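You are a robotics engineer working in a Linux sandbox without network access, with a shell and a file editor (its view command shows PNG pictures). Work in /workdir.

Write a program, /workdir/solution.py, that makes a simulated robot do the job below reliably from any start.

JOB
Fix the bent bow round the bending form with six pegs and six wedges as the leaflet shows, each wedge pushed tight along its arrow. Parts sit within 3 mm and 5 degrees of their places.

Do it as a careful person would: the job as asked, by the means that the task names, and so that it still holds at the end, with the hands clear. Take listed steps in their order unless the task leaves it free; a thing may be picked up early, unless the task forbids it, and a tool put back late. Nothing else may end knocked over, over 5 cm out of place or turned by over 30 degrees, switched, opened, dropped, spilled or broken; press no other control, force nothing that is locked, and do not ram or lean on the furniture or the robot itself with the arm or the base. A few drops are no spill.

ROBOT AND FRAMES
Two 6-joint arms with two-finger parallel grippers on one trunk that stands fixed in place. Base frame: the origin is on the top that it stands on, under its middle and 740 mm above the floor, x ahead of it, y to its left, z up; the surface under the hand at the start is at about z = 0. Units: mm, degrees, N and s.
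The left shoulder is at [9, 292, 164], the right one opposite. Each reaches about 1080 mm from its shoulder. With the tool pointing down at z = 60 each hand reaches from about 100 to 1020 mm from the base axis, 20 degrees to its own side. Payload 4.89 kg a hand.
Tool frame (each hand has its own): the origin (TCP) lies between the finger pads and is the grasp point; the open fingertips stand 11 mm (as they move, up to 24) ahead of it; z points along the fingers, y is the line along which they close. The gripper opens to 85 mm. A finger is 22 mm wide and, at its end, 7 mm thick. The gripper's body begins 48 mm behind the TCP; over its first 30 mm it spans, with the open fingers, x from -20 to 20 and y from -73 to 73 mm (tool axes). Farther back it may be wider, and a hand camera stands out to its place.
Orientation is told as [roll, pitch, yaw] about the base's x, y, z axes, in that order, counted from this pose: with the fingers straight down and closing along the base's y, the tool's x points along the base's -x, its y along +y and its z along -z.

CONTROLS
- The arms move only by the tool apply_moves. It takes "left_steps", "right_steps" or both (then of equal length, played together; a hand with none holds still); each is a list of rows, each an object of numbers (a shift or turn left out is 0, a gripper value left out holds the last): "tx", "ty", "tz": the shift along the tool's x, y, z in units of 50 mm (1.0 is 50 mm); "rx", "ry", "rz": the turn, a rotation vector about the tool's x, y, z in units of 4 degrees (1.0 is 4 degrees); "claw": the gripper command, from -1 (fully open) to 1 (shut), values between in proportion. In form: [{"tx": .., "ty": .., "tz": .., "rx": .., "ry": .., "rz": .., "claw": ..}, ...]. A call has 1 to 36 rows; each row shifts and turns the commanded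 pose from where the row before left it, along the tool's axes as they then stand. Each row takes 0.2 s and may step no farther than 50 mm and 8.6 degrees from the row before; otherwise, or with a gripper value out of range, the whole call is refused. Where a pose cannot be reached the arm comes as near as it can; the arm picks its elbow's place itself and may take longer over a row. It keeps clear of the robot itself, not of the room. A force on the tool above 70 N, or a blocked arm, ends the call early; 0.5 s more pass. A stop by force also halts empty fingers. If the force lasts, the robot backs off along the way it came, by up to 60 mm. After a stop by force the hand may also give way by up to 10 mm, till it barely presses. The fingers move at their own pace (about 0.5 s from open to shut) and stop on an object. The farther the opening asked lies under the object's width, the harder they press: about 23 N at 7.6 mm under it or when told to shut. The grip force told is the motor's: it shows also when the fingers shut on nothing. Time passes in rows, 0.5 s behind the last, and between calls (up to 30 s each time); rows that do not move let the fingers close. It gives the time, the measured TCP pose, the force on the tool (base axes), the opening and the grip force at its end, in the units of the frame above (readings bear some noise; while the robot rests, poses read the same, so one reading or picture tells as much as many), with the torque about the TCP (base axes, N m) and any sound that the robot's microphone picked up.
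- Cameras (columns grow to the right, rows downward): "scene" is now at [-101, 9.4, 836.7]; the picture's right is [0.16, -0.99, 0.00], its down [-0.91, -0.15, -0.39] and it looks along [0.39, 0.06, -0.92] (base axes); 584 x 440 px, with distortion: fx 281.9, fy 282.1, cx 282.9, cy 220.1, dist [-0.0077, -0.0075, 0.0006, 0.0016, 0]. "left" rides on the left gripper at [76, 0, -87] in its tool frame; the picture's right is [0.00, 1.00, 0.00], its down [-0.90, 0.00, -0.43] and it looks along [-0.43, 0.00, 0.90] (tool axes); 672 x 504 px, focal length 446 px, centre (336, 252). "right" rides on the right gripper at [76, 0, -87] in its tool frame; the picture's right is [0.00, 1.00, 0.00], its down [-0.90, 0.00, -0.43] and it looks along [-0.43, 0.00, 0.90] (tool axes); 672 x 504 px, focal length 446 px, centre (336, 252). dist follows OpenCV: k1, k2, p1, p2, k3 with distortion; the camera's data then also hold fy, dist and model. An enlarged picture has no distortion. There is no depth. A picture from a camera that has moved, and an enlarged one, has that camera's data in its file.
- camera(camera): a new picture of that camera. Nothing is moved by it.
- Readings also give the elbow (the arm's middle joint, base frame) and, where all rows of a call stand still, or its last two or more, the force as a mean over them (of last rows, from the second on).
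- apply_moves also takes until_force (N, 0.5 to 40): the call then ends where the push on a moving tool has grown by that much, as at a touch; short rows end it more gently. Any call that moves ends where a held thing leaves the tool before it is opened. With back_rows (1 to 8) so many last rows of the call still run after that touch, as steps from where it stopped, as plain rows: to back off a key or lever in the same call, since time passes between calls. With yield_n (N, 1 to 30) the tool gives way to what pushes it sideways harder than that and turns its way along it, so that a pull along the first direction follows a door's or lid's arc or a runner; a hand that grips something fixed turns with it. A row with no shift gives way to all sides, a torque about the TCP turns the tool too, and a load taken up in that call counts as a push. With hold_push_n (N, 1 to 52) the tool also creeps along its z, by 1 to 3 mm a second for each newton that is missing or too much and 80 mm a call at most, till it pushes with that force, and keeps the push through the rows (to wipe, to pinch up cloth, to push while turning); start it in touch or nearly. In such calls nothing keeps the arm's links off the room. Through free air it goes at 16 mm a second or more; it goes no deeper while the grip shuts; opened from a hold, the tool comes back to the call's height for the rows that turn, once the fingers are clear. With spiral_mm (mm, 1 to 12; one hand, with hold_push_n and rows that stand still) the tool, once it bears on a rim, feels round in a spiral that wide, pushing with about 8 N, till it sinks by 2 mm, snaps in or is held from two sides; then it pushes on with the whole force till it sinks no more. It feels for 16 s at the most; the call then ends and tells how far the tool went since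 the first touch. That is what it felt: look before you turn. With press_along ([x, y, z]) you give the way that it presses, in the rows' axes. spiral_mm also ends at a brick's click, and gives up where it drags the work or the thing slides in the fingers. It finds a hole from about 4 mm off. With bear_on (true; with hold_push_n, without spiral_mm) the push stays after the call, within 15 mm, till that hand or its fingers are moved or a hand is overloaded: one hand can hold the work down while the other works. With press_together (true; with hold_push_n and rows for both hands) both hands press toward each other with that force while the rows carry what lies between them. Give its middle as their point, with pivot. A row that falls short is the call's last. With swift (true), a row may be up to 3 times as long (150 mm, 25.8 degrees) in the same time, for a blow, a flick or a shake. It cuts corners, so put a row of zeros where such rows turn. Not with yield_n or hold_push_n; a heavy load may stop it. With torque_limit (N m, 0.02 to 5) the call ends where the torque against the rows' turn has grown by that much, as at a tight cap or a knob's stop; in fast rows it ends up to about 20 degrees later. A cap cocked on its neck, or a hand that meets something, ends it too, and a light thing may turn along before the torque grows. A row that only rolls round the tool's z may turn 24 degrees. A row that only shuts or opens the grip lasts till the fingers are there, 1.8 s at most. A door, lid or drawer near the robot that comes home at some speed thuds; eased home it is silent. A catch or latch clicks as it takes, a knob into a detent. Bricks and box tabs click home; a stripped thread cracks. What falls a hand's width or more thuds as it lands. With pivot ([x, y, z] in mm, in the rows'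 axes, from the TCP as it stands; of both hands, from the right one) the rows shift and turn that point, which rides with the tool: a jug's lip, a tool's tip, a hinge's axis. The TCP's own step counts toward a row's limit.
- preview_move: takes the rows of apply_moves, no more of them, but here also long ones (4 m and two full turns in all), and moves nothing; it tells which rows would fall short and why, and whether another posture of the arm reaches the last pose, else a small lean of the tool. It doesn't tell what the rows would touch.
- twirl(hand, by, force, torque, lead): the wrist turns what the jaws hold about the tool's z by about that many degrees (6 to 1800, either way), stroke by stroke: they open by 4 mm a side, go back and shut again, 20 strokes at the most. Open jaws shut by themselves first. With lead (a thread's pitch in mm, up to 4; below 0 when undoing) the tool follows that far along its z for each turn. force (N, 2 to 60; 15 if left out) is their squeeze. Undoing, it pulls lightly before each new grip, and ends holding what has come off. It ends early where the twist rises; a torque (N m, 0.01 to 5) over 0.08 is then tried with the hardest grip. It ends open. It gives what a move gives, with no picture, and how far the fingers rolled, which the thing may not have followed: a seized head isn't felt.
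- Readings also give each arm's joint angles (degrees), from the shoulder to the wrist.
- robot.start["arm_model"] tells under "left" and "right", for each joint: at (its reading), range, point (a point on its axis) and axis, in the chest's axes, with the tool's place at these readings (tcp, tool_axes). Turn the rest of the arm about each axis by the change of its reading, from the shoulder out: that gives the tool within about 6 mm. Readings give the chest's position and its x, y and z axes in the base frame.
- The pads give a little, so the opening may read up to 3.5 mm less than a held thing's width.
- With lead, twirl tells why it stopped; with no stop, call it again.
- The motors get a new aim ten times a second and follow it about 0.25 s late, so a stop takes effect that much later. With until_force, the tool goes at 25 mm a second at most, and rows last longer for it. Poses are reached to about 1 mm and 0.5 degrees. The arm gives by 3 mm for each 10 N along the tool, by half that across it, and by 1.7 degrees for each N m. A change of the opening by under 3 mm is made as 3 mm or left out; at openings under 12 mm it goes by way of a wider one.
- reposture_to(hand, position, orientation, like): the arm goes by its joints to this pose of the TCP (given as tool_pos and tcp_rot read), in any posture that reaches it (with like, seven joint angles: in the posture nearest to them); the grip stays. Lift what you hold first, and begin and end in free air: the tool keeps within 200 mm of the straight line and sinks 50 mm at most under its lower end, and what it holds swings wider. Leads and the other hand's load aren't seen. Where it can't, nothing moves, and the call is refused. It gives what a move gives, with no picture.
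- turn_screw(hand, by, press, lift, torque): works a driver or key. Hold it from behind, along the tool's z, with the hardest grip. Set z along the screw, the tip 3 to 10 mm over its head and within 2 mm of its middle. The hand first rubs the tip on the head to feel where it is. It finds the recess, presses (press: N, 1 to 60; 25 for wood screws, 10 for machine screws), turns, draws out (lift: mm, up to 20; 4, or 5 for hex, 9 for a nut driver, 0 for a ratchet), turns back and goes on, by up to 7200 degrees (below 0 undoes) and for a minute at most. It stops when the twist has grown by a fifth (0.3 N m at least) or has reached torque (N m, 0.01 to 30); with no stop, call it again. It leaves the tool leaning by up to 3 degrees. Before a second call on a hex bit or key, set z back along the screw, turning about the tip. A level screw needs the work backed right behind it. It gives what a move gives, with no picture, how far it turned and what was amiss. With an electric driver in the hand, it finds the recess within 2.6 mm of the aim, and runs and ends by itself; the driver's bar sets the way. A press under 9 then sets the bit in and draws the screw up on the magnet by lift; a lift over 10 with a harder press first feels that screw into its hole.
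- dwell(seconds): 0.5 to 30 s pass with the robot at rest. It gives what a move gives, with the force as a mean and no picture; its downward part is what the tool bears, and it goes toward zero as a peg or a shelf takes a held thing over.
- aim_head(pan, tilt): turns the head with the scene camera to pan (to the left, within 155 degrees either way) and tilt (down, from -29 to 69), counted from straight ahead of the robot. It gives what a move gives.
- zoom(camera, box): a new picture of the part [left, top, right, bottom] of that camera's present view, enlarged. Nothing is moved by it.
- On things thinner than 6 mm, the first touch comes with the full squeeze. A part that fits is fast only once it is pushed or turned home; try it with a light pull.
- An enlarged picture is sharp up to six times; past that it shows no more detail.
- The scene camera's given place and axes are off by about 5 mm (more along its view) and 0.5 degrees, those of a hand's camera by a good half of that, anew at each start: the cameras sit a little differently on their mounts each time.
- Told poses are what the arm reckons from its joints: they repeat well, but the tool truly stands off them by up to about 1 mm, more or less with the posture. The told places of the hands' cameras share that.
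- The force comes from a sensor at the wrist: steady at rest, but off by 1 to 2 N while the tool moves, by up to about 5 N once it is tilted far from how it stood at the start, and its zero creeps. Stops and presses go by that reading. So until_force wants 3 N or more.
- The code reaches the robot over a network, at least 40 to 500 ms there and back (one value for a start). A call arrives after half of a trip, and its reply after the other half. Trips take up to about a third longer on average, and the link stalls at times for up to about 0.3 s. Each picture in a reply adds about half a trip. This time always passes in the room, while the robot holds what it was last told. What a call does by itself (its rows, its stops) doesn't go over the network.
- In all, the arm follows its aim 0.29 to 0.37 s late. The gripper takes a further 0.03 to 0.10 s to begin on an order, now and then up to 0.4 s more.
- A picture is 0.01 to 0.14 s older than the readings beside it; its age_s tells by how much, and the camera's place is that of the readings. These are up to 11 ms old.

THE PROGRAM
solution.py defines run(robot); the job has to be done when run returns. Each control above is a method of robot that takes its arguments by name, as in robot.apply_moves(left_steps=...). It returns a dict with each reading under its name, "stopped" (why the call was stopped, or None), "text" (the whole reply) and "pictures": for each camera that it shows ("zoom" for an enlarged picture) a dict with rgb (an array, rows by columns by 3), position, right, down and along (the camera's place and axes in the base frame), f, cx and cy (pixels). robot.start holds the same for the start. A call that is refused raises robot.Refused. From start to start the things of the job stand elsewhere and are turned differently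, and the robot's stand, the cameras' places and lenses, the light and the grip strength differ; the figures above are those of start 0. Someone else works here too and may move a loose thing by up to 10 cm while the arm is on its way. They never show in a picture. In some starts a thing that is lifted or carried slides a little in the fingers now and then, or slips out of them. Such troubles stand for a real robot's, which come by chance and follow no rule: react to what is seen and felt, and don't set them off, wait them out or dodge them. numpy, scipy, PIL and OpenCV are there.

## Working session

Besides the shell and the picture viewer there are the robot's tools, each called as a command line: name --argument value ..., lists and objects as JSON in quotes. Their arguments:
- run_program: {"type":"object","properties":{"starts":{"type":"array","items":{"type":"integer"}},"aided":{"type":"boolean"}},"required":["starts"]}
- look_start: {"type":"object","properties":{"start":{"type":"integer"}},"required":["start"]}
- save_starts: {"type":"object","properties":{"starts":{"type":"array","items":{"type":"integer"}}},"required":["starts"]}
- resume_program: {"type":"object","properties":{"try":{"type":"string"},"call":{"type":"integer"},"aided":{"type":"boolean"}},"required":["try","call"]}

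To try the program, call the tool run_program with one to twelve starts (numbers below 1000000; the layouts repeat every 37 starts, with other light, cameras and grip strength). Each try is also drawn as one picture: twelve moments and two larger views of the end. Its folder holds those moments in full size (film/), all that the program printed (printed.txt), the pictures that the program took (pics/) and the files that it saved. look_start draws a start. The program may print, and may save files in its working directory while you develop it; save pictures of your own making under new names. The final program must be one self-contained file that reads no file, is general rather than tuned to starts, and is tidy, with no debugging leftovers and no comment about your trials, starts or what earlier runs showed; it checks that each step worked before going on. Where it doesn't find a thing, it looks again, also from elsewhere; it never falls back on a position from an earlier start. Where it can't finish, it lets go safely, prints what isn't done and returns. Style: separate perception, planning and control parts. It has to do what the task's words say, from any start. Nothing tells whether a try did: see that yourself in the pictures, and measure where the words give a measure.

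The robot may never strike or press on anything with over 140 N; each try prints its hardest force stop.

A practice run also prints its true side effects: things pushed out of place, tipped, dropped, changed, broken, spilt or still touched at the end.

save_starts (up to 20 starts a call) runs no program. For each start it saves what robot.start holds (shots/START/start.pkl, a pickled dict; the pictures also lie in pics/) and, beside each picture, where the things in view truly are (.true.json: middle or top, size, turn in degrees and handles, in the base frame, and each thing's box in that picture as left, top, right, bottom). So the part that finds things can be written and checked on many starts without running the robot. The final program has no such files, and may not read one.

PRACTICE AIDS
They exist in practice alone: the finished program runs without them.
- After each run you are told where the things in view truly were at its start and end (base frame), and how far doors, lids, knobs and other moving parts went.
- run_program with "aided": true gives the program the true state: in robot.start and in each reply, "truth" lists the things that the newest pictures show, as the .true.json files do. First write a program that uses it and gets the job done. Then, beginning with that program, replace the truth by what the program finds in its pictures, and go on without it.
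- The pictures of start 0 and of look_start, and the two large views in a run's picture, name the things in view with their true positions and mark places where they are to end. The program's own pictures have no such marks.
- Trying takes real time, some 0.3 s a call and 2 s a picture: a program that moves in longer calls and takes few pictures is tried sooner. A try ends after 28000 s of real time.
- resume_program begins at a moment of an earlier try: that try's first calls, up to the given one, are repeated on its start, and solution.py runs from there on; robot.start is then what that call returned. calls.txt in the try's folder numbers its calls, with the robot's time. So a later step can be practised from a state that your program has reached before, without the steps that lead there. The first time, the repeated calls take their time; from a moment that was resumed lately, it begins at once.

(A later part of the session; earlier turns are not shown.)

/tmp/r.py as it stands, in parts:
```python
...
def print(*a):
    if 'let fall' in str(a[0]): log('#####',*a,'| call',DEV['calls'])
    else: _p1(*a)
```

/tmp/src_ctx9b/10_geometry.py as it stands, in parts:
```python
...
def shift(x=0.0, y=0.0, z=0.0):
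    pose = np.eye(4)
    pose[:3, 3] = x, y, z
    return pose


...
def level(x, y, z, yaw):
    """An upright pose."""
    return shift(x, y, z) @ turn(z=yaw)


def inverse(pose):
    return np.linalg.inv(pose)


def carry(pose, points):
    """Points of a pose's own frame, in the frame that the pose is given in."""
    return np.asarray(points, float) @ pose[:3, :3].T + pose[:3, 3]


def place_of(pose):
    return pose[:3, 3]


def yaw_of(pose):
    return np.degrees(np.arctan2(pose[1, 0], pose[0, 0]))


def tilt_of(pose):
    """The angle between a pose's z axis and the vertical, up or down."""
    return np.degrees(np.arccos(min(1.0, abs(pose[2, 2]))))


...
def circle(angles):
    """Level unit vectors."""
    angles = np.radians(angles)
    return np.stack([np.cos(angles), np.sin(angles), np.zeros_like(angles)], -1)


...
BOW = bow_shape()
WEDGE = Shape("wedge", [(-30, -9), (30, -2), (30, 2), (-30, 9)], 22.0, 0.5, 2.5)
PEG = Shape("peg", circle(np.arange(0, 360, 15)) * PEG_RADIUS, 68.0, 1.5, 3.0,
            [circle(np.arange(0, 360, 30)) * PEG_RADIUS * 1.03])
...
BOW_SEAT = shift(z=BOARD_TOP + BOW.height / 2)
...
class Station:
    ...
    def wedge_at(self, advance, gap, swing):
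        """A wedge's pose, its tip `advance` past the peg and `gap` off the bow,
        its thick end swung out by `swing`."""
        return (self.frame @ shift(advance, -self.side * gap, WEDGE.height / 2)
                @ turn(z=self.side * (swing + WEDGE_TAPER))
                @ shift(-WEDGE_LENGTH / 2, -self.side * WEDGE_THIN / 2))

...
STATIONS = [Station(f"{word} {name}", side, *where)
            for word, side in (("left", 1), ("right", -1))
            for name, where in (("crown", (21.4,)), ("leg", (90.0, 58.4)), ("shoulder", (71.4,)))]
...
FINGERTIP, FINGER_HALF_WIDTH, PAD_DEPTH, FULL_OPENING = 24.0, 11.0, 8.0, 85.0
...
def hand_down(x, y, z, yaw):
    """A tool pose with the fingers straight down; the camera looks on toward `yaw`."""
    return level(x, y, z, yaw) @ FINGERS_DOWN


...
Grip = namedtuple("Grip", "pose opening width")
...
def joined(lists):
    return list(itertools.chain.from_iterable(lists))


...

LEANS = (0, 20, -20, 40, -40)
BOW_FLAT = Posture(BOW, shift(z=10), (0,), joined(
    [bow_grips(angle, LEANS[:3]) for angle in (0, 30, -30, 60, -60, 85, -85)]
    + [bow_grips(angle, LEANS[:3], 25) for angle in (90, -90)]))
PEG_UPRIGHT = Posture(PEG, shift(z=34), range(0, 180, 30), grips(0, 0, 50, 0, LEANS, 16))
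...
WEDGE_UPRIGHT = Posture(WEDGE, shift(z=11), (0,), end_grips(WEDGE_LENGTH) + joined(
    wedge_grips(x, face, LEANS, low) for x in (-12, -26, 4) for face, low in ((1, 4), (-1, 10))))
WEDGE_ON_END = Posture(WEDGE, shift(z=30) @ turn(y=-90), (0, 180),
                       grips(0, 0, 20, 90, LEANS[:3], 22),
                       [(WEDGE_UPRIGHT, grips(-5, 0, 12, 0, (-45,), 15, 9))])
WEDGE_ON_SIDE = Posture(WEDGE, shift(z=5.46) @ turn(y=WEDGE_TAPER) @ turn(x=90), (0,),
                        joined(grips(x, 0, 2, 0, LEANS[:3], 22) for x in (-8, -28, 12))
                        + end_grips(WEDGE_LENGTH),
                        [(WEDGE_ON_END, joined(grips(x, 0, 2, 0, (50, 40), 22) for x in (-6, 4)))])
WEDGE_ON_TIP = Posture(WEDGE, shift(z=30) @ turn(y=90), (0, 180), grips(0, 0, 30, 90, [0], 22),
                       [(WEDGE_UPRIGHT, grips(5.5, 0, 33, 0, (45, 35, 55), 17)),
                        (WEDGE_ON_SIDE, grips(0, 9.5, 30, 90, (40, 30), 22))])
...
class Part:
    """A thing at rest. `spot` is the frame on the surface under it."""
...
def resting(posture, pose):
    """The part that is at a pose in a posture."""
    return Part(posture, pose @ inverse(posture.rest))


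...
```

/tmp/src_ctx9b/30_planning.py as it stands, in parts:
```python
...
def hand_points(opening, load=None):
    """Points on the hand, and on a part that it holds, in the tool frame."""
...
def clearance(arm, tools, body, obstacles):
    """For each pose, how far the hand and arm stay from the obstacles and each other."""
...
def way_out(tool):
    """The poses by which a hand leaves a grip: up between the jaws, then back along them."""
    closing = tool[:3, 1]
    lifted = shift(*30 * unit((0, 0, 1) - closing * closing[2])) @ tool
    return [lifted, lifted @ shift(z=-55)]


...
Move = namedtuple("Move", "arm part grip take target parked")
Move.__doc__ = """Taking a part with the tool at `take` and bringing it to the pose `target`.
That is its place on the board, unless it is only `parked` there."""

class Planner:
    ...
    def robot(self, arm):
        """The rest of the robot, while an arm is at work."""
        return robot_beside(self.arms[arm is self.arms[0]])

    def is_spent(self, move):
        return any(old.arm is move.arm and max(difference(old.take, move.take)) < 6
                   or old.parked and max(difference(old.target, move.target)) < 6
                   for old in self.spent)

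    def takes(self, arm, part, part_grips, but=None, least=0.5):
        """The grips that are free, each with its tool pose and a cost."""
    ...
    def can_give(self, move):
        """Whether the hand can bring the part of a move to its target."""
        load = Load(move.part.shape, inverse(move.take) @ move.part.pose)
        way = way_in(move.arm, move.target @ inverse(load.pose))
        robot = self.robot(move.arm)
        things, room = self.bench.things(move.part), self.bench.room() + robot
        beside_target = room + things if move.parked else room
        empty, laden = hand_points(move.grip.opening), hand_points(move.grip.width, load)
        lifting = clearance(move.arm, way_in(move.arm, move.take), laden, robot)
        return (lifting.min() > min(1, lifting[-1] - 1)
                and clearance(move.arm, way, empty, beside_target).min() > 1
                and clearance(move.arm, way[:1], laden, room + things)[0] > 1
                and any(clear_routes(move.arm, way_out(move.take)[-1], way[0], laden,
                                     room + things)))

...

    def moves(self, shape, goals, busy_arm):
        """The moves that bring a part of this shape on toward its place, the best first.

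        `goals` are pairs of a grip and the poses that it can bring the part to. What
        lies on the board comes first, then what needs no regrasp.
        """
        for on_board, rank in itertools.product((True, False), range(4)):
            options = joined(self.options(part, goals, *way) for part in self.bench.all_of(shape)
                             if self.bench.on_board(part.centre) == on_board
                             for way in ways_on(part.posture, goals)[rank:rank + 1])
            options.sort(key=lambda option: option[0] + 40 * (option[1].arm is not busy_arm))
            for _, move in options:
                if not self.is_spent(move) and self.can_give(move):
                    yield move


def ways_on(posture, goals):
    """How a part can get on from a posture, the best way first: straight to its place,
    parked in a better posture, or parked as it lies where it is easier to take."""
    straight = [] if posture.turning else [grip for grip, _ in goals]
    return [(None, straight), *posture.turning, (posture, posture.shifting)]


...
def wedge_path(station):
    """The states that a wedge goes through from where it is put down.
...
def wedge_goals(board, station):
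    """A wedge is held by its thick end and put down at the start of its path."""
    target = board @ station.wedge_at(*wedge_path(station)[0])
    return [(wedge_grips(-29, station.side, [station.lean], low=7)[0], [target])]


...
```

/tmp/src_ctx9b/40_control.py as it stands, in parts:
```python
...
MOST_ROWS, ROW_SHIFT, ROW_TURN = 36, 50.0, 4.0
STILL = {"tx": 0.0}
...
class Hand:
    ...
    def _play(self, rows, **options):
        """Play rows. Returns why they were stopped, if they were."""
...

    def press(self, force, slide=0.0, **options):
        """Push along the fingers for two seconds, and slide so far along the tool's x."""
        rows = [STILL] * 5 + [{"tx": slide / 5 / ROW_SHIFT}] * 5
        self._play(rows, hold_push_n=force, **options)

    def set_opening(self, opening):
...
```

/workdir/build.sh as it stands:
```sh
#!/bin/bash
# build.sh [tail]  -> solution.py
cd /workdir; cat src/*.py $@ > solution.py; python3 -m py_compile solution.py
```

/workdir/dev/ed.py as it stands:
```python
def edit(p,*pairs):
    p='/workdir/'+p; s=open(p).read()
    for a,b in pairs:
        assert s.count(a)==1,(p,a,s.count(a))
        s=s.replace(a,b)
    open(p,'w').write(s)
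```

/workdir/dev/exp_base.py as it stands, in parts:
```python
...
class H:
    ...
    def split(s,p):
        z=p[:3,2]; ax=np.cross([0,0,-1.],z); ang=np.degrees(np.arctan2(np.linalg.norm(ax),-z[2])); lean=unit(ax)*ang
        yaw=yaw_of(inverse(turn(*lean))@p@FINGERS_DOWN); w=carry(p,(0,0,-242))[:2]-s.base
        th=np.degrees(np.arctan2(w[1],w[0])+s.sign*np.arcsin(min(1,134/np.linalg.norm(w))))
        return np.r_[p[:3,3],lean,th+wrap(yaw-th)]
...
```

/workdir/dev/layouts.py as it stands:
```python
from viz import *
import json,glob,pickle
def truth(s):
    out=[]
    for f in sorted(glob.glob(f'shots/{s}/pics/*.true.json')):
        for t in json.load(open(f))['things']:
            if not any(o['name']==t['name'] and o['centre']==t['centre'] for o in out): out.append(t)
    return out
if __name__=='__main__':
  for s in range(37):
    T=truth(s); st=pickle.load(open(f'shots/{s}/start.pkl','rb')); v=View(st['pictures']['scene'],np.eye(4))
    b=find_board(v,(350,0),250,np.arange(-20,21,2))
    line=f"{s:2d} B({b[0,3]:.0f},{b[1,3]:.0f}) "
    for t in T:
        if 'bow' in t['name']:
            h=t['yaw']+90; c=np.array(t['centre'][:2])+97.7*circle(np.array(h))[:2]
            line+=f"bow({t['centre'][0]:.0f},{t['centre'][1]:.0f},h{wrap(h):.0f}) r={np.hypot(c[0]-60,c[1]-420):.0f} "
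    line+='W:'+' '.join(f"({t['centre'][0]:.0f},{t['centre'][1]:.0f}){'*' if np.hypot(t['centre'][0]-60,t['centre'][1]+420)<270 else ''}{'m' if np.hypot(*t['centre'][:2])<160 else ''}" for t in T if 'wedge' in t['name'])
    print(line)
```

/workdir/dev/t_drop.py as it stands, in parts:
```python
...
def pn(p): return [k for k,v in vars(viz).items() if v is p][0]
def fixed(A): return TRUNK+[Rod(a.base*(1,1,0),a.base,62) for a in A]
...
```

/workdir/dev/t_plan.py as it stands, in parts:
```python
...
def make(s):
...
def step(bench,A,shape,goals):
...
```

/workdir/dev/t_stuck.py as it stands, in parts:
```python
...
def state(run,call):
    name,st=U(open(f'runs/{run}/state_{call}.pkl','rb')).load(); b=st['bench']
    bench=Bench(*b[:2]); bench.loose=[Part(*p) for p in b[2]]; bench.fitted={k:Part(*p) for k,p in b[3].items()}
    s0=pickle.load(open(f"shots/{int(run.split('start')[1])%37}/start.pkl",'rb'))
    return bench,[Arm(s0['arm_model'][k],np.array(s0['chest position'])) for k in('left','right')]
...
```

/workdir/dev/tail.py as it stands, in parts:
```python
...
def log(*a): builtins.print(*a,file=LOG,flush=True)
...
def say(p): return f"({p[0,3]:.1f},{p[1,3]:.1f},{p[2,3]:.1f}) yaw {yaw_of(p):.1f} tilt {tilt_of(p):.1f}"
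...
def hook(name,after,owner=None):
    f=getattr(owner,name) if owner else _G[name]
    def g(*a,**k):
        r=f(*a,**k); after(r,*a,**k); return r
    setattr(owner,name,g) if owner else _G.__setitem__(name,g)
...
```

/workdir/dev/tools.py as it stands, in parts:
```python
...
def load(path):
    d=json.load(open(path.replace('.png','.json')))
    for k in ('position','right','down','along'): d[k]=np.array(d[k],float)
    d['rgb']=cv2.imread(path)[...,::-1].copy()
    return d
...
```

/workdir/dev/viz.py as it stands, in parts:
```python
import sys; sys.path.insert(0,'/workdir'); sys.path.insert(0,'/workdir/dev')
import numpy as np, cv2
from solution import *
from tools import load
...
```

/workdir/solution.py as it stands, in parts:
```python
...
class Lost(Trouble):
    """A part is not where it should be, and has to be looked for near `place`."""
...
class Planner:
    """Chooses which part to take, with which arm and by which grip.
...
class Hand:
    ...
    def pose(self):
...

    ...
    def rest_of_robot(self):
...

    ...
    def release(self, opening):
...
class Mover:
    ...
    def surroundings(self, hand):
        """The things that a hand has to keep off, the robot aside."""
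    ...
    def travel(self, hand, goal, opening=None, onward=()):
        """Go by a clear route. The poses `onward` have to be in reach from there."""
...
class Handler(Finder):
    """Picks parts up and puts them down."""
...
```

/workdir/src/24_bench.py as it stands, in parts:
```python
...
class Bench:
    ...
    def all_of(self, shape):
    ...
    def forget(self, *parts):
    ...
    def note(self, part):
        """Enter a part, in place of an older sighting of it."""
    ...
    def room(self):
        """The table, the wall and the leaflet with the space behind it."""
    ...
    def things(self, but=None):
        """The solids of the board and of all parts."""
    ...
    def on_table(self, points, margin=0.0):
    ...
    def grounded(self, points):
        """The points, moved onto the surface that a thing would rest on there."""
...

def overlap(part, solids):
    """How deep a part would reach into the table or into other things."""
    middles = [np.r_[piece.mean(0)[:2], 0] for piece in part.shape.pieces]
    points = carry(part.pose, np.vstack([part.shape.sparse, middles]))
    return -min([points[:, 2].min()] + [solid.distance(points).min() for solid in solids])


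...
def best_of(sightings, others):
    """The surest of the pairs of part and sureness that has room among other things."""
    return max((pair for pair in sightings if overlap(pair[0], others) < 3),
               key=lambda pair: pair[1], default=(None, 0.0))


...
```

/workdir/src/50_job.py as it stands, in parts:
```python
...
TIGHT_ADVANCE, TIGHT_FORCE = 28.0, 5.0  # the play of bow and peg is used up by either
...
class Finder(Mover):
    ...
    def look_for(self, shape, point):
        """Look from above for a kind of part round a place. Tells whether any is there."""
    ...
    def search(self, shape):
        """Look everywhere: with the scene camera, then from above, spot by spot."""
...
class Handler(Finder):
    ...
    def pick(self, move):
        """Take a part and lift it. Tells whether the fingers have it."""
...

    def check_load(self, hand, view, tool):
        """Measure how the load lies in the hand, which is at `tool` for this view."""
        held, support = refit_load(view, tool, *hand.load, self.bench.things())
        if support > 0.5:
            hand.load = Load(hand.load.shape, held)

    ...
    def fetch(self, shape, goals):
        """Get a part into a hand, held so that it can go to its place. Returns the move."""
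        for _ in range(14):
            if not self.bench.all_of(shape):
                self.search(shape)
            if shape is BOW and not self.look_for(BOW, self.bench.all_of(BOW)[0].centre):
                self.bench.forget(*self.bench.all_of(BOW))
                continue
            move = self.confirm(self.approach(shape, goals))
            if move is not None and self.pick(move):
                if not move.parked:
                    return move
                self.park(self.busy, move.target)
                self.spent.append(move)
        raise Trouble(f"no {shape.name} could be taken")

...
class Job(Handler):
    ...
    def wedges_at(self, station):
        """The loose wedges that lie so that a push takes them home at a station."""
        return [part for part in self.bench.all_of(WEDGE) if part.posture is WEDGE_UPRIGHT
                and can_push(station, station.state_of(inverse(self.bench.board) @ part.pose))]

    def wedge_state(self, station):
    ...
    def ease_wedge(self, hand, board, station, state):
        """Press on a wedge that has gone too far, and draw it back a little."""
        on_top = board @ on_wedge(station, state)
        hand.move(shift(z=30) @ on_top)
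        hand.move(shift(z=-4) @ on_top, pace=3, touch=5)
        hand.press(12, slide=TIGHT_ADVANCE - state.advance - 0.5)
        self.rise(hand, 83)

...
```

```bash
cd /workdir && export OMP_NUM_THREADS=1 OPENBLAS_NUM_THREADS=1; ./build.sh; cat dev/t_plan.py; nproc; cat > dev/t_board.py <<'E'
from t_drop import *
def buildb(seed):
    rng=np.random.default_rng(seed); bench,A,v=make(int(rng.integers(37)))
    bench.forget(*bench.all_of(BOW),*bench.all_of(PEG)); bench.fitted['bow']=resting(BOW_FLAT,bench.board@BOW_SEAT)
    k=int(rng.integers(6)); W=bench.all_of(WEDGE); bench.forget(*W)
    for st in STATIONS: bench.fitted[PEG,st]=resting(PEG_UPRIGHT,bench.board@st.peg)
    for st in STATIONS[:k]: bench.fitted[WEDGE,st]=resting(WEDGE_UPRIGHT,bench.board@st.wedge_at(*st.drawn))
    posture=[WEDGE_UPRIGHT,WEDGE_ON_SIDE,WEDGE_ON_END,WEDGE_ON_TIP][rng.choice(4,p=[.45,.45,.05,.05])]
    tgt=bench.board@STATIONS[k].wedge_at(*wedge_path(STATIONS[k])[0])
    while True:
        p=place_of(tgt)+np.r_[rng.normal(0,35,2),0]
        g=bench.grounded(p); part=Part(posture,level(*g,rng.uniform(0,360)))
        if bench.on_table(p,15) and overlap(part,bench.things()+bench.room()[1:]+fixed(A))<0.3 and (bench.grounded(carry(part.spot,[(15,0,0),(-15,0,0)]))[:,2]==g[2]).all() and g[2]==30: break
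    bench.note(part)
    return bench,A,part,wedge_goals(bench.board,STATIONS[k]),k
def oneb(seed):
    t=time.time(); bench,A,part,goals,k=buildb(seed); o,m=step(bench,A,part.shape,goals)
    return f"{seed} {pn(part.posture)} k{k} rel {carry(inverse(bench.board),part.centre)[:2].round()} yaw {yaw_of(part.spot):.0f} {o.split('[')[0]} {time.time()-t:.0f}s", m is None,time.time()-t
if __name__=='__main__':
    cv2.setNumThreads(1); seeds=range(int(sys.argv[1])) if len(sys.argv)==2 else list(map(int,sys.argv[1:])); bad=0
    with multiprocessing.Pool(2) as P:
        for l,f,t in P.imap(oneb,seeds):
            bad+=f
            if f or t>40 or len(sys.argv)>2: print(l,flush=True)
    print('bad',bad,'of',len(seeds))
E
timeout 550 python dev/t_board.py 150 2>&1 | tail -40
```

```text
from viz import *
from layouts import truth
import pickle,time,sys
def make(s):
    T=truth(s); st=pickle.load(open(f'shots/{s}/start.pkl','rb')); v=View(st['pictures']['scene'],np.eye(4)); v.balance(table_colour([v]))
    b=find_board(v,(350,0),250,np.arange(-20,21,2)); bench=Bench(b,(np.array([-405,-600]),np.array([395,600])))
    A=[Arm(st['arm_model'][k],np.array(st['chest position'])) for k in('left','right')]
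    for t in T:
        c=t['centre']
        if 'bow' in t['name']: h=t['yaw']+90; bench.note(Part(BOW_FLAT,level(*(np.array(c)-9.5*circle(np.array(h)))[:2],0,h)))
        if 'wedge' in t['name']: bench.note(Part(WEDGE_UPRIGHT,level(c[0],c[1],0,t['yaw'])))
        if 'walnut' in t['name']: bench.note(Part(PEG_UPRIGHT,level(c[0],c[1],6,0)))
        if 'block' in t['name']: bench.note(Part(BLOCK_FLAT,level(c[0],c[1],0,t['yaw'])))
        if 'leaflet' in t['name']: bench.note(Part(LEAFLET_LEANING,level(c[0]-18,c[1],0,t['yaw']+90)))
    return bench,A,v
def step(bench,A,shape,goals):
    out=''; P=Planner(bench,A,[])
    for k in range(5):
        m=None
        for c in P.moves(shape,goals,A[1]):
            if any(clear_routes(c.arm,rest_pose(c.arm),way_out(c.take)[-1],hand_points(c.grip.opening),bench.room()+bench.things()+P.robot(c.arm))): m=c; break
            P.spent.append(c); out+='x'
        if m is None: return out+'NONE'+str([(p.spot[:2,3].round(),round(yaw_of(p.spot))) for p in bench.all_of(shape)]),None
        out+=('L' if m.arm.side>0 else 'R')+('' if not m.parked else f'r{tilt_of(m.take):.0f}'+'e'*int(m.grip.width>50))
        bench.forget(m.part)
        if not m.parked: return out,m
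        out+='>'; bench.note(leaning(shape,m.target)); P.spent.append(m)
    return out+'LOOP',None
if __name__=='__main__':
  for s in map(int,sys.argv[1:]) if sys.argv[1:] else range(37):
    t=time.time(); bench,A,v=make(s); line=f'{s} '
    line+=step(bench,A,BOW,bow_goals(bench.board))[0]+' |'; bench.fitted['bow']=resting(BOW_FLAT,bench.board@BOW_SEAT)
    for i,st in enumerate(STATIONS):
        if i in(0,3): o,m=step(bench,A,PEG,peg_goals(bench.board,st)); line+=' '+o
        bench.fitted[st,PEG]=resting(PEG_UPRIGHT,bench.board@st.peg)
    bench.forget(*bench.all_of(PEG)); line+=' |'
    for st in STATIONS[:len(bench.all_of(WEDGE))]:
        o,m=step(bench,A,WEDGE,wedge_goals(bench.board,st)); line+=' '+o
        if m is None: break
        bench.fitted[st,WEDGE]=resting(WEDGE_UPRIGHT,bench.board@st.wedge_at(*st.drawn))
    print(line,round(time.time()-t),flush=True)
1
2 WEDGE_UPRIGHT k1 rel [-17. 128.] yaw -12 NONE 2s
15 WEDGE_ON_SIDE k4 rel [ -10. -137.] yaw 168 NONE 1s
19 WEDGE_ON_END k2 rel [ 15. 136.] yaw -166 NONE 0s
27 WEDGE_UPRIGHT k4 rel [ -24. -126.] yaw 162 NONE 1s
36 WEDGE_UPRIGHT k1 rel [-28. 144.] yaw -45 NONE 1s
66 WEDGE_ON_SIDE k5 rel [  81. -105.] yaw -169 NONE 1s
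83 WEDGE_UPRIGHT k1 rel [-34. 146.] yaw 123 NONE 1s
87 WEDGE_ON_SIDE k3 rel [145. -37.] yaw -36 NONE 1s
88 WEDGE_ON_SIDE k1 rel [ -0. 128.] yaw 2 NONE 1s
89 WEDGE_ON_SIDE k3 rel [142.  -6.] yaw -122 NONE 1s
93 WEDGE_ON_SIDE k5 rel [107. -93.] yaw -121 NONE 1s
99 WEDGE_ON_SIDE k3 rel [132.   0.] yaw -139 NONE 1s
107 WEDGE_ON_SIDE k3 rel [126.  10.] yaw 105 NONE 1s
111 WEDGE_UPRIGHT k0 rel [136.   1.] yaw -84 NONE 1s
115 WEDGE_ON_SIDE k4 rel [ -17. -130.] yaw 3 NONE 1s
124 WEDGE_ON_SIDE k4 rel [  12. -132.] yaw 146 NONE 1s
132 WEDGE_ON_SIDE k0 rel [134.  10.] yaw 77 NONE 1s
140 WEDGE_ON_SIDE k4 rel [ -15. -143.] yaw 148 NONE 1s
145 WEDGE_UPRIGHT k3 rel [131. -23.] yaw -132 NONE 1s
147 WEDGE_ON_SIDE k5 rel [  68. -130.] yaw -81 NONE 1s
bad 20 of 150
```

```bash
cd /workdir && cat > dev/slipstat.py <<'E'
import glob,re
n=0; picks={}
for f in sorted(glob.glob('runs/*/log.txt')):
    if '020_start60' in f: continue
    L=open(f).read().split('\n')
    for i,l in enumerate(L):
        m=re.search(r'MOVE (\w+?)_',l)
        if m: picks[m[1]]=picks.get(m[1],0)+1
        if l.startswith('#####') and 'slipped' in l:
            prev=[x for x in L[max(0,i-8):i] if re.match(r' \d+ t',x)]
            mv=[x for x in L[:i] if 'MOVE' in x][-1:]
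            p=prev[-1] if prev else ''
            mm=re.search(r't([\d.]+) (\w) (\S+) rows (\d+) (\[.*?\])',p); row=re.search(r'row (\d+)',p)
            print(f[5:-8],l[6:].split('|')[0][:52],mm and (mm[3][-25:],mm[4],mm[5]),row and row[1],mv and re.search(r'take \((.*?)\)',mv[0])[1])
print(picks)
E
python dev/slipstat.py; grep -l slipped runs/033*/printed.txt | wc -l; grep -h slipped runs/033*/printed.txt
```

```text
016_start25 drive the left crown wedge: the wedge slipped out of ('follow<move<pick', '9', '[292.9, -187.5, 116.3]') 9 292.6,-187.9,31.0
016_start25 drive the right shoulder wedge: the wedge slipped ou ('follow<move<pick', '9', '[328.7, 59.8, 170.1]') 9 328.4,59.4,85.0
017_start14 lay the bow: the bow slipped out of the fingers  ('follow<move<pick', '9', '[431.9, 481.6, 111.8]') 9 432.0,481.1,27.0
022_start64 lay the bow: the bow slipped from the hand  ('follow<move<pick', '9', '[318.2, 346.5, 111.9]') 9 317.7,345.7,27.0
022_start65 drive the right leg wedge: the wedge slipped from th ('follow<travel<place_wedge', '16', '[249.1, -171.6, 119.6]') 8 166.4,-234.4,31.0
036_start380 drive the left crown wedge: the wedge slipped from t ('follow<move<pick', '9', '[137.8, -149.1, 83.8]') 6 143.1,-155.7,33.0
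036_start381 drive the right crown wedge: the wedge slipped from  ('follow<move<pick', '9', '[576.2, -271.0, 117.2]') 9 571.0,-283.0,33.0
036_start386 lay the bow: the bow slipped from the hand  ('follow<travel<lay_bow', '24', '[396.6, 205.2, 111.0]') 18 316.5,384.7,27.0
040_start403 lay the bow: the bow slipped from the hand  ('_trace<follow<move', '9', '[431.9, 370.0, 69.9]') 5 432.8,370.3,27.0
040_start403 drive the left crown wedge: the wedge slipped from t ('_trace<follow<move', '9', '[371.5, -354.7, 78.8]') 5 377.2,-357.2,33.0
043_start463 lay the bow: the bow slipped from the hand  ('_trace<follow<move', '9', '[273.7, 261.1, 112.9]') 9 273.6,260.8,27.0
043_start468 drive the right shoulder wedge: the wedge slipped fr ('_trace<follow<move', '9', '[375.9, -20.7, 165.9]') 8 377.4,-18.8,85.0
043_start480 lay the bow: the bow slipped from the hand  ('_trace<follow<move', '9', '[463.3, 414.1, 79.8]') 6 462.9,414.2,27.0
043_start480 drive the left leg wedge: the wedge slipped from the ('_trace<follow<travel', '31', '[250.4, -163.2, 116.3]') 12 271.9,-267.2,31.0
045_start494 drive the right leg wedge: the wedge slipped from th ('_trace<follow<move', '9', '[388.2, -363.1, 87.8]') 6 390.6,-362.3,31.0
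045_start501 drive the left shoulder wedge: the wedge slipped fro ('_trace<follow<travel', '22', '[495.3, -255.4, 160.9]') 5 506.6,-325.7,31.0
047_start16 drive the left crown wedge: the wedge slipped from t ('_play1<_trace<follow', '9', '[501.1, 112.8, 120.0]') 6 496.8,105.8,66.3
047_start16 drive the left crown wedge: the wedge slipped from t ('_play1<_trace<follow', '9', '[273.3, -172.6, 116.1]') 9 262.8,-170.8,33.0
047_start17 drive the right leg wedge: the wedge slipped from th ('_play1<_trace<follow', '9', '[219.1, -363.8, 102.9]') 9 199.1,-367.8,23.9
047_start27 lay the bow: the bow slipped from the hand  ('_play1<_trace<follow', '20', '[374.3, 175.4, 110.2]') 15 317.8,346.3,27.0
{'BOW': 140, 'PEG': 720, 'WEDGE': 666}
5
drive the left leg wedge: the wedge slipped from the hand
drive the left leg wedge: the wedge slipped from the hand
lay the bow: the bow slipped from the hand
drive the right crown wedge: the wedge slipped from the hand
drive the right crown wedge: the wedge slipped from the hand
drive the right leg wedge: the wedge slipped from the hand
lay the bow: the bow slipped from the hand
drive the left crown wedge: the wedge slipped from the hand
drive the right leg wedge: the wedge slipped from the hand
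drive the right leg wedge: the wedge slipped from the hand
drive the right crown wedge: the wedge slipped from the hand
```

```bash
cd /workdir && python - <<'E'
import glob,re,numpy as np
z=[]
for f in sorted(glob.glob('runs/04[3-7]*/log.txt')):
    L=open(f).read().split('\n')
    for i,l in enumerate(L):
        if 'set_opening<release' in l or 'release<place_wedge' in l:
            mv=[x for x in L[:i] if 'MOVE' in x][-1]
            if 'WEDGE' in mv and 'parked False' in mv:
                p=[x for x in L[i-3:i] if re.match(r' \d+ t',x)][-1]
                tz=float(re.search(r'rows \d+ \[.*?, .*?, (.*?)\]',p)[1]); tk=float(re.search(r'take \(.*?,.*?,(.*?)\)',mv)[1]); sp=float(re.search(r'MOVE \S+ \(.*?,.*?,(.*?)\)',mv)[1])
                z.append((round(tz-(tk-sp+30),1),f[5:-8],i))
z.sort(); print(len(z),z[:4],z[len(z)//2],z[-10:])
E
sed -n 1,212p src/20_perception.py | grep -n "def " 
```

```text
185 [(-6.3, '047_start16', 571), (-5.8, '047_start16', 614), (-5.3, '047_start16', 648), (-1.7, '045_start496', 565)] (-0.3, '047_start35', 920) [(0.8, '045_start501', 297), (0.8, '047_start17', 688), (0.8, '047_start6', 796), (0.8, '047_start9', 464), (0.9, '047_start9', 419), (1.0, '045_start513', 460), (1.1, '045_start491', 536), (1.1, '047_start6', 481), (7.8, '043_start463', 629), (22.7, '047_start16', 522)]
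16:    def __init__(self, picture, mount, robot=()):
32:    def eye(self):
35:    def balance(self, table_colour):
43:    def pixels(self, points, pose=None):
47:    def pixel_size(self, point):
50:    def sample(self, image, points):
56:    def shows(self, points, others=()):
66:    def shows_bare_table(self, grid):
70:    def likeness(self, shape):
88:def ramp(values, low, high):
93:def grid_of(xs, ys, z=0.0):
97:def table_colour(views):
109:def sweep(views, shape, poses, shifts, step):
126:def edge_profiles(view, points, across, reach):
144:    def __init__(self, view, shape, pose, pivot, width, others):
158:    def nearness(self, move, blur):
162:    def equations(self, move, narrowing):
171:    def support(self, move):
179:def fit_shape(views, shape, pose, slack, reach=3.0, pivot=None, others=()):
204:def colour_share(views, shape, pose, others=()):
```

```bash
cd /workdir && sed -n 618,650p runs/043_start463/log.txt | cut -c1-220; sed -n 562,580p runs/047_start16/log.txt | cut -c1-220
```

```text
   refit wedge (302.1,-5.8,54.0) yaw 30.7 tilt 0.0 0.93 []
   identify wedge [302.  -5.  54.] ('WEDGE_UPRIGHT', '(302.1,-5.8,54.0) yaw 30.7 tilt 0.0') 0.93
 457 t892.4 l _trace<follow<move rows 18 [278.0, -20.4, 84.6] [-0.3, 0.2, -142.7] F [0.1, -0.2, 1.5] T [-0.01, 0.02, 0.01] w 32.0 
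 458 t894.1 l set_opening<pick<fetch rows 2 [278.0, -20.3, 84.6] [-0.3, 0.2, -142.6] F [0.0, 0.0, 1.5] T [-0.04, -0.01, 0.0] w 18.5 
 459 t896.7 l _trace<follow<move rows 9 [277.7, -20.3, 169.9] [-0.2, 0.2, -142.6] F [-0.3, -0.4, 0.0] T [0.02, -0.05, -0.04] w 18.5 
 461 t901.7 l _trace<follow<travel rows 20 [396.2, -123.3, 120.4] [-0.3, 0.1, 0.5] F [-0.4, 0.2, 0.5] T [-0.08, -0.04, -0.01] w 18.5 
 462 camera place_wedge<drive_wedge<attempt {'camera': 'left'}
  arrow [-1.24 -0.25]
  load wedge moved [-4.16 -0.45  3.94] [-0.27 12.48 -2.01] 0.82 (372.2,-121.9,102.9) yaw 175.7 tilt 12.4 []
 463 t903.8 l _trace<follow<move rows 4 [386.2, -122.7, 91.1] [-0.3, -12.5, -0.6] F [1.5, 0.6, 3.2] T [-0.08, 0.03, -0.03] w 18.5 
 464 t905.1 l _trace<follow<move rows 2 [387.4, -122.3, 88.7] [-0.5, -12.1, -1.0] F [1.2, -0.2, 2.0] T [-0.07, -0.03, 0.0] w 18.5 
 465 t907.2 l _trace<follow<move rows 9 [386.4, -122.6, 68.8] [-0.5, -12.1, -0.9] F [0.9, -0.2, 1.7] T [-0.06, -0.05, 0.02] w 18.5 STOP stopped in row 7 (left hand): the force on the tool changed by as much as was asked;
 466 t908.6 l set_opening<release<place_wedge rows 2 [386.6, -121.5, 68.7] [-0.5, -12.1, -0.9] F [0.0, 0.4, 0.0] T [-0.09, -0.02, -0.02] w 23.1 
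 467 t910.0 l _trace<follow<move rows 3 [386.3, -122.0, 106.2] [-0.5, -12.1, -0.9] F [0.1, 0.5, -0.6] T [-0.1, -0.03, -0.04] w 23.1 
 469 t911.8 l _trace<follow<travel rows 4 [418.2, -130.5, 106.9] [0.3, -0.3, -6.1] F [-0.3, 0.4, 0.6] T [-0.1, -0.06, -0.01] w 0.0 
 470 camera measure_wedge<sight_wedge<drive_wedge {'camera': 'left'}
  arrow [0. 0.]
  wedge [ 9.79 -0.35 17.71] 0.84 []
 471 t913.6 l _trace<follow<move rows 3 [405.6, -120.9, 93.0] [-0.2, 0.2, 2.3] F [0.0, -0.3, 0.6] T [-0.01, -0.02, 0.0] w 0.0 
 472 t916.0 l _trace<follow<move rows 8 [404.7, -120.9, 58.4] [-0.1, 0.3, 2.3] F [-0.1, 0.1, 1.1] T [-0.06, -0.03, 0.0] w 0.0 
 473 t919.1 l _trace<follow<move rows 11 [387.0, -110.7, 58.9] [0.1, -0.4, 14.0] F [0.4, -0.3, 0.7] T [0.02, 0.05, -0.01] w 0.0 
 474 camera measure_wedge<push_wedge<drive_wedge {'camera': 'left'}
  arrow [-1.15 -0.41]
  wedge [22.95 -1.61  5.77] 0.8 []
 475 t921.0 l _trace<follow<move rows 4 [383.0, -111.1, 58.8] [0.1, -0.4, 13.9] F [0.8, 0.2, 0.8] T [-0.01, 0.04, -0.03] w 0.0 
 476 camera measure_wedge<push_wedge<drive_wedge {'camera': 'left'}
  arrow [-1.06 -0.5 ]
  wedge [26.44 -1.84  4.22] 0.82 []
 477 t922.9 l _trace<follow<move rows 3 [382.2, -109.9, 58.7] [0.1, -0.4, 13.9] F [0.7, -0.2, 0.7] T [0.03, 0.01, -0.02] w 0.0 
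 478 camera measure_wedge<push_wedge<drive_wedge {'camera': 'left'}
  arrow [-1.1  -0.22]
  wedge [27.28 -0.37  1.21] 0.84 []
 479 t924.5 l _trace<follow<move rows 2 [381.2, -109.2, 58.9] [0.1, -0.5, 13.9] F [2.5, 0.4, 1.2] T [0.02, 0.0, -0.02] w 0.0 
   identify wedge [ 214. -113.    0.] ('WEDGE_UPRIGHT', '(213.7,-112.2,0.0) yaw -10.0 tilt 0.0') 0.89
 401 t956.0 r _play1<_trace<follow rows 18 [188.8, -108.8, 33.2] [0.0, -15.0, 163.2] F [0.5, -1.2, 1.0] T [0.14, 0.05, -0.03] w 32.0 
 402 t957.8 r _play1<set_opening<pick rows 2 [188.8, -108.8, 33.2] [0.0, -15.0, 163.2] F [0.6, -1.0, 1.3] T [0.12, 0.04, -0.03] w 18.4 
 403 t960.8 r _play1<_trace<follow rows 9 [202.5, -113.4, 115.9] [0.0, -15.0, 163.2] F [0.7, -1.0, 0.6] T [0.13, 0.06, -0.07] w 18.4 
 405 t970.1 r _play1<_trace<follow rows 36 [501.7, 103.3, 122.6] [0.1, -15.0, -50.4] F [1.5, -0.2, 0.7] T [0.06, 0.21, -0.05] w 18.4 
 406 camera place_wedge<drive_wedge<attempt {'camera': 'right'}
  arrow [-0.33 -0.51]
  load wedge moved [-2.4   0.15 -1.19] [0.81 0.76 1.33] 0.89 (484.7,119.1,102.6) yaw 135.0 tilt 0.8 [([485.0, 118.0, 99.0], 136.0, 5)]
 407 t973.5 r _play1<_trace<follow rows 4 [499.2, 103.7, 87.4] [0.3, -15.7, -49.4] F [3.7, -1.2, 2.2] T [0.15, 0.25, -0.07] w 18.4 
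 408 t976.6 r _play1<_trace<follow rows 10 [499.3, 103.4, 56.7] [0.2, -15.6, -48.8] F [1.8, -1.2, 3.8] T [0.08, 0.27, -0.06] w 18.4 
 409 t978.3 r _play1<set_opening<release rows 2 [500.4, 103.3, 56.1] [0.2, -15.7, -48.7] F [4.8, -1.1, 1.9] T [0.05, 0.29, -0.01] w 22.8 
 410 t980.4 r _play1<_trace<follow rows 4 [498.8, 103.5, 105.3] [0.3, -15.6, -48.8] F [1.6, -0.3, 0.0] T [0.06, 0.2, -0.1] w 23.2 
 412 t982.5 r _play1<_trace<follow rows 2 [521.0, 88.5, 112.2] [0.0, -15.4, -43.9] F [1.6, -0.1, 0.0] T [0.0, 0.22, -0.07] w 5.5 
 413 camera measure_wedge<sight_wedge<drive_wedge {'camera': 'right'}
  arrow [0. 0.]
  wedge [ 0.72  5.25 22.34] 0.22 []
##### drive the left crown wedge: the wedge is not at its peg | call 413 real 762
 414 t985.0 r _play1<_trace<follow rows 2 [521.0, 88.5, 123.1] [0.0, -15.4, -44.0] F [1.6, -0.5, 0.0] T [0.06, 0.23, -0.08] w 5.5 
 416 t990.4 r _play1<_trace<follow rows 15 [458.7, 85.6, 235.0] [0.5, -0.1, 51.5] F [1.2, -0.6, -0.1] T [0.1, 0.16, -0.01] w 5.5 
```

```bash
cd /workdir && rm -rf /tmp/src_ctx10a && cp -r src /tmp/src_ctx10a && python - <<'E'
import sys; sys.path.insert(0,'/workdir/dev')
from ed import edit
edit('src/10_geometry.py',
('''LEANS = (0, 20, -20, 40, -40)
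''','''def pressing_grips(posture):
    """The shut fingers on top of a small part."""
    points = carry(posture.rest, posture.shape.points)
    for x in (-12, 0, 12):
        under = points[np.abs(points[:, :2] - (x, 0)).max(1) < FINGER_HALF_WIDTH + 1, 2]
        if len(under):
            yield from (Grip(hand_down(x, 0, under.max() + FINGERTIP, yaw), 0, 0)
                        for yaw in range(0, 360, 30))


LEANS = (0, 20, -20, 40, -40)
'''))
edit('src/30_planning.py',
('''That is its place on the board, unless it is only `parked` there."""''',
 '''That is its place on the board, unless it is only `parked` there. With a grip of no width,
the part is not lifted but dragged."""'''),
('''        things, room = self.bench.things(move.part), self.bench.room() + robot
''','''        things, room = self.bench.things(move.part), self.bench.room() + robot
        strays = joined(part.solids for part in self.bench.loose if part is not move.part)
'''),
('''        return (lifting.min() > min(1, lifting[-1] - 1)
''','''        return (lifting.min() > min(1, lifting[-1] - 1)
                and overlap(move.part.shape, move.target, strays) < 3
'''),
('''    def moves(self, shape, goals, busy_arm):
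''','''    def drags(self, part, goals):
        """Moves that slide a part under the shut fingers to where a grip is free."""
        bench = self.bench
        beside = bench.room()[1:] + bench.things(part)
        part_grips = joined(each for _, each in ways_on(part.posture, goals))
        presses = sorted(((arm, *take) for arm in self.arms
                          for take in self.takes(arm, part, pressing_grips(part.posture))),
                         key=lambda press: press[-1])
        ground, deepest = bench.grounded(part.centre)[2], overlap(part.shape, part.pose, beside) + 1
        for length, way in itertools.product(range(12, 61, 12), circle(np.arange(0, 360, 30))):
            steps = np.array([shift(*way * far) for far in range(4, length + 1, 4)])
            there, beyond = Part(part.posture, steps[-1] @ part.spot), way * (length + 15)
            if (presses and bench.on_table(part.centre + beyond)
                    and bench.grounded(part.centre + beyond)[2] == ground
                    and all(overlap(part.shape, pose, beside) < deepest for pose in steps @ part.pose)
                    and any(any(self.takes(arm, there, part_grips, but=part, least=3))
                            for arm in self.arms)):
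                for arm, grip, take, _ in presses:
                    if clearance(arm, steps @ take, hand_points(0),
                                 beside + self.robot(arm)).min() > 0.5:
                        yield Move(arm, part, grip, take, there.pose, True)

    def moves(self, shape, goals, busy_arm):
'''),
('''        lies on the board comes first, then what needs no regrasp.
        """
        for on_board, rank in itertools.product((True, False), range(4)):
            options = joined(self.options(part, goals, *way) for part in self.bench.all_of(shape)
                             if self.bench.on_board(part.centre) == on_board
                             for way in ways_on(part.posture, goals)[rank:rank + 1])
            options.sort(key=lambda option: option[0] + 40 * (option[1].arm is not busy_arm))
            for _, move in options:
                if not self.is_spent(move) and self.can_give(move):
                    yield move
''','''        lies on the board comes first, then what needs no regrasp; dragging comes last.
        """
        for on_board in (True, False):
            parts = [part for part in self.bench.all_of(shape)
                     if self.bench.on_board(part.centre) == on_board]
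            for rank in range(4):
                options = joined(self.options(part, goals, *way) for part in parts
                                 for way in ways_on(part.posture, goals)[rank:rank + 1])
                options.sort(key=lambda option: option[0] + 40 * (option[1].arm is not busy_arm))
                yield from (move for _, move in options
                            if not self.is_spent(move) and self.can_give(move))
            for part in parts:
                yield from itertools.filterfalse(self.is_spent, self.drags(part, goals))
'''))
edit('src/24_bench.py',
('''def overlap(part, solids):
    """How deep a part would reach into the table or into other things."""
    middles = [np.r_[piece.mean(0)[:2], 0] for piece in part.shape.pieces]
    points = carry(part.pose, np.vstack([part.shape.sparse, middles]))
''','''def overlap(shape, pose, solids):
    """How deep a part at a pose would reach into the table or into other things."""
    middles = [np.r_[piece.mean(0)[:2], 0] for piece in shape.pieces]
    points = carry(pose, np.vstack([shape.sparse, middles]))
'''),
('''    return max((pair for pair in sightings if overlap(pair[0], others) < 3),
''','''    return max(((part, sure) for part, sure in sightings
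                if overlap(part.shape, part.pose, others) < 3),
'''))
edit('src/40_control.py',
('''    def press(self, force, slide=0.0, **options):
        """Push along the fingers for two seconds, and slide so far along the tool's x."""
        rows = [STILL] * 5 + [{"tx": slide / 5 / ROW_SHIFT}] * 5
        self._play(rows, hold_push_n=force, **options)
''','''    def press(self, force, slide=(0.0, 0.0), **options):
        """Push along the fingers, and then slide so far along the tool's x and y."""
        count = max(5, round(np.hypot(*slide) / 3))
        row = dict(zip(("tx", "ty"), (np.array(slide) / count / ROW_SHIFT).tolist()))
        self._play([STILL] * 5 + [row] * count, hold_push_n=force, **options)
'''))
edit('src/50_job.py',
('''slide=TIGHT_ADVANCE - state.advance - 0.5)''','''slide=(TIGHT_ADVANCE - state.advance - 0.5, 0))'''),
('''    def check_load(self, hand, view, tool):
''','''    def drag(self, move):
        """Press on a part, slide it along, and see where it has come to lie."""
        hand = self.busy
        self.spent.append(move)
        if hand.move(way_out(move.take)[0], move.take @ shift(z=6), pace=3, touch=4):
            slide = place_of(move.target) - place_of(move.part.pose)
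            hand.press(8, slide=slide @ move.take[:3, :2])
        hand.move(*way_out(hand.pose), pace=12)
        self.bench.forget(move.part)
        self.look_for(move.part.shape, place_of(move.target))

    def check_load(self, hand, view, tool):
'''),
('''            if move is not None and self.pick(move):
''','''            if move is not None and not move.grip.width:
                self.drag(move)
            elif move is not None and self.pick(move):
'''),
('''        return [part for part in self.bench.all_of(WEDGE) if part.posture is WEDGE_UPRIGHT
''','''        return [part for part in self.bench.all_of(WEDGE)
                if part.posture is WEDGE_UPRIGHT and tilt_of(part.spot) < 8
'''))
E
sed -i 's/overlap(part,/overlap(part.shape,part.pose,/' dev/t_drop.py dev/t_board.py dev/t_rand.py dev/t_case.py dev/t_base.py dev/t_dead.py 2>/dev/null; grep -n "overlap(" dev/*.py | cut -c1-160
sed -i "s/'e'\*int(m.grip.width>50))/'e'*int(m.grip.width>50)+('D%.0f'%apart(m.target,m.part.pose) if not m.grip.width else ''))/" dev/t_plan.py
./build.sh; export OMP_NUM_THREADS=1 OPENBLAS_NUM_THREADS=1; timeout 550 python dev/t_board.py 2 15 19 27 36 66 83 87 88 89 93 99 107 111 115 124 132 140 145 147 2>&1 | tail -40
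```

```text
dev/t_board.py:13:        if bench.on_table(p,15) and overlap(part.shape,part.pose,bench.things()+bench.room()[1:]+fixed(A))<0.3 and (bench.grounded(carry(part.
dev/t_drop.py:14:            if overlap(part.shape,part.pose,fixed(A)+bench.room()[1:])<0.5 and bench.on_table(p,15): break
dev/t_drop.py:24:            if bench.on_table(p,15) and overlap(part.shape,part.pose,bench.things()+bench.room()[1:]+fixed(A))<0.3 and (bench.grounded(carry(pa
dev/t_rand.py:17:        if bench.on_table(p,15) and overlap(part.shape,part.pose,obst)<0.3 and (bench.grounded(carry(part.spot,[(15,0,0),(-15,0,0)]))[:,2]==g[2
dev/x_move.py:15:            if overlap(new[0],others)<0.5: break
2 WEDGE_UPRIGHT k1 rel [-17. 128.] yaw -12 Lr0D24>Lr0>R 12s
15 WEDGE_ON_SIDE k4 rel [ -10. -137.] yaw 168 Lr0D12>Rr0>Rr40>Lr45>L 11s
19 WEDGE_ON_END k2 rel [ 15. 136.] yaw -166 Lr0D12>Lr0>Rr45>R 3s
27 WEDGE_UPRIGHT k4 rel [ -24. -126.] yaw 162 Lr0D24>Rr0>R 19s
36 WEDGE_UPRIGHT k1 rel [-28. 144.] yaw -45 Lr0D12>Lr0>R 5s
66 WEDGE_ON_SIDE k5 rel [  81. -105.] yaw -169 Lr0D12>Rr0>Lr40>Lr45>L 6s
83 WEDGE_UPRIGHT k1 rel [-34. 146.] yaw 123 Lr0D24>Lr0>L 11s
87 WEDGE_ON_SIDE k3 rel [145. -37.] yaw -36 NONE 5s
88 WEDGE_ON_SIDE k1 rel [ -0. 128.] yaw 2 Lr0D24>Lr0>Rr40>Rr45>R 8s
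89 WEDGE_ON_SIDE k3 rel [142.  -6.] yaw -122 NONE 6s
93 WEDGE_ON_SIDE k5 rel [107. -93.] yaw -121 Lr0D12>Rr40>Rr45>R 3s
99 WEDGE_ON_SIDE k3 rel [132.   0.] yaw -139 NONE 1s
107 WEDGE_ON_SIDE k3 rel [126.  10.] yaw 105 NONE 7s
111 WEDGE_UPRIGHT k0 rel [136.   1.] yaw -84 Lr0D12>Rr0>R 5s
115 WEDGE_ON_SIDE k4 rel [ -17. -130.] yaw 3 Lr0D24>Rr0>Rr40>Rr45>R 7s
124 WEDGE_ON_SIDE k4 rel [  12. -132.] yaw 146 Lr0D24>Rr0>Rr40>Rr45>R 12s
132 WEDGE_ON_SIDE k0 rel [134.  10.] yaw 77 Lr0D24>Rr0e>Rr40>Rr45>R 11s
140 WEDGE_ON_SIDE k4 rel [ -15. -143.] yaw 148 Lr0D12>Rr0>Rr40>Rr45>R 8s
145 WEDGE_UPRIGHT k3 rel [131. -23.] yaw -132 Lr0D12>R 8s
147 WEDGE_ON_SIDE k5 rel [  68. -130.] yaw -81 Lr0D12>Rr0>Rr40>Rr45>R 5s
bad 4 of 20
```

```bash
cd /workdir && sed -i 's/overlap(new\[0\],others)/overlap(new[0].shape,new[0].pose,others)/' dev/x_move.py && cat > dev/x_ring.py <<'E'

# ---------------- practice only: let wedges fall on the board's ring
RING={'done':set(),'rng':None}
_fetch0=Handler.fetch
def _fetch1(self,shape,goals):
    move=_fetch0(self,shape,goals); key=tuple(place_of(move.target).round())
    if shape is not WEDGE or key in RING['done']: return move
    RING['done'].add(key)
    if RING['rng'] is None: RING['rng']=np.random.default_rng(int(sum(self.link.robot.start['left_tool_pos'])*10))
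    rng,hand,bench=RING['rng'],self.busy,self.bench
    if rng.random()>RING_P: return move
    hard=rng.random()<0.5; P=Planner(bench,[h.arm for h in self.hands],[]); allg=joined(e for _,e in ways_on(WEDGE_UPRIGHT,goals))
    for k in range(400):
        g=bench.grounded(place_of(move.target)+np.r_[rng.normal(0,25,2),0]); part=Part(WEDGE_UPRIGHT,level(*g,rng.uniform(0,360)))
        if g[2]!=30: continue
        if hard and k<300 and (overlap(WEDGE,part.pose,bench.things())>0.2 or any(any(P.takes(a,part,allg)) for a in P.arms)): continue
        for h in (25,35,45,55):
            tool=shift(z=h)@part.pose@inverse(hand.load.pose)
            if clearance(hand.arm,tool[None],hand_points(28,hand.load),hand.rest_of_robot()+self.surroundings(hand))[0]>2: break
        else: continue
        try: self.travel(hand,shift(z=40)@tool); hand.move(tool,pace=8)
        except NoWay: continue
        hand.release(28); self.link.robot.dwell(seconds=1); log('DROP',hard,h,say(part.pose))
        raise Lost(WEDGE,part.centre,'was let fall')
    return move
Handler.fetch=_fetch1
def _lf(r,job,shape,point):
    log('  TRUTH',[(t['centre'],t['yaw'],t['tilt']) for t in DEV['truth'] if shape.name in t['name'] and 'block' not in t['name'] and np.hypot(*(np.array(t['centre'][:2])-point[:2]))<90])
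hook('look_for',_lf,Finder)
_p0=print
def print(*a):
    if str(a[0]).startswith('done') or 'let fall' in str(a[0]): log('#####',*a,'| call',DEV['calls'])
    else: _p0(*a)
RING_P=0.6
E
./build.sh dev/tail.py dev/x_ring.py; python -c "import ast;ast.parse(open('solution.py').read())"
```

```text
(no output)
```

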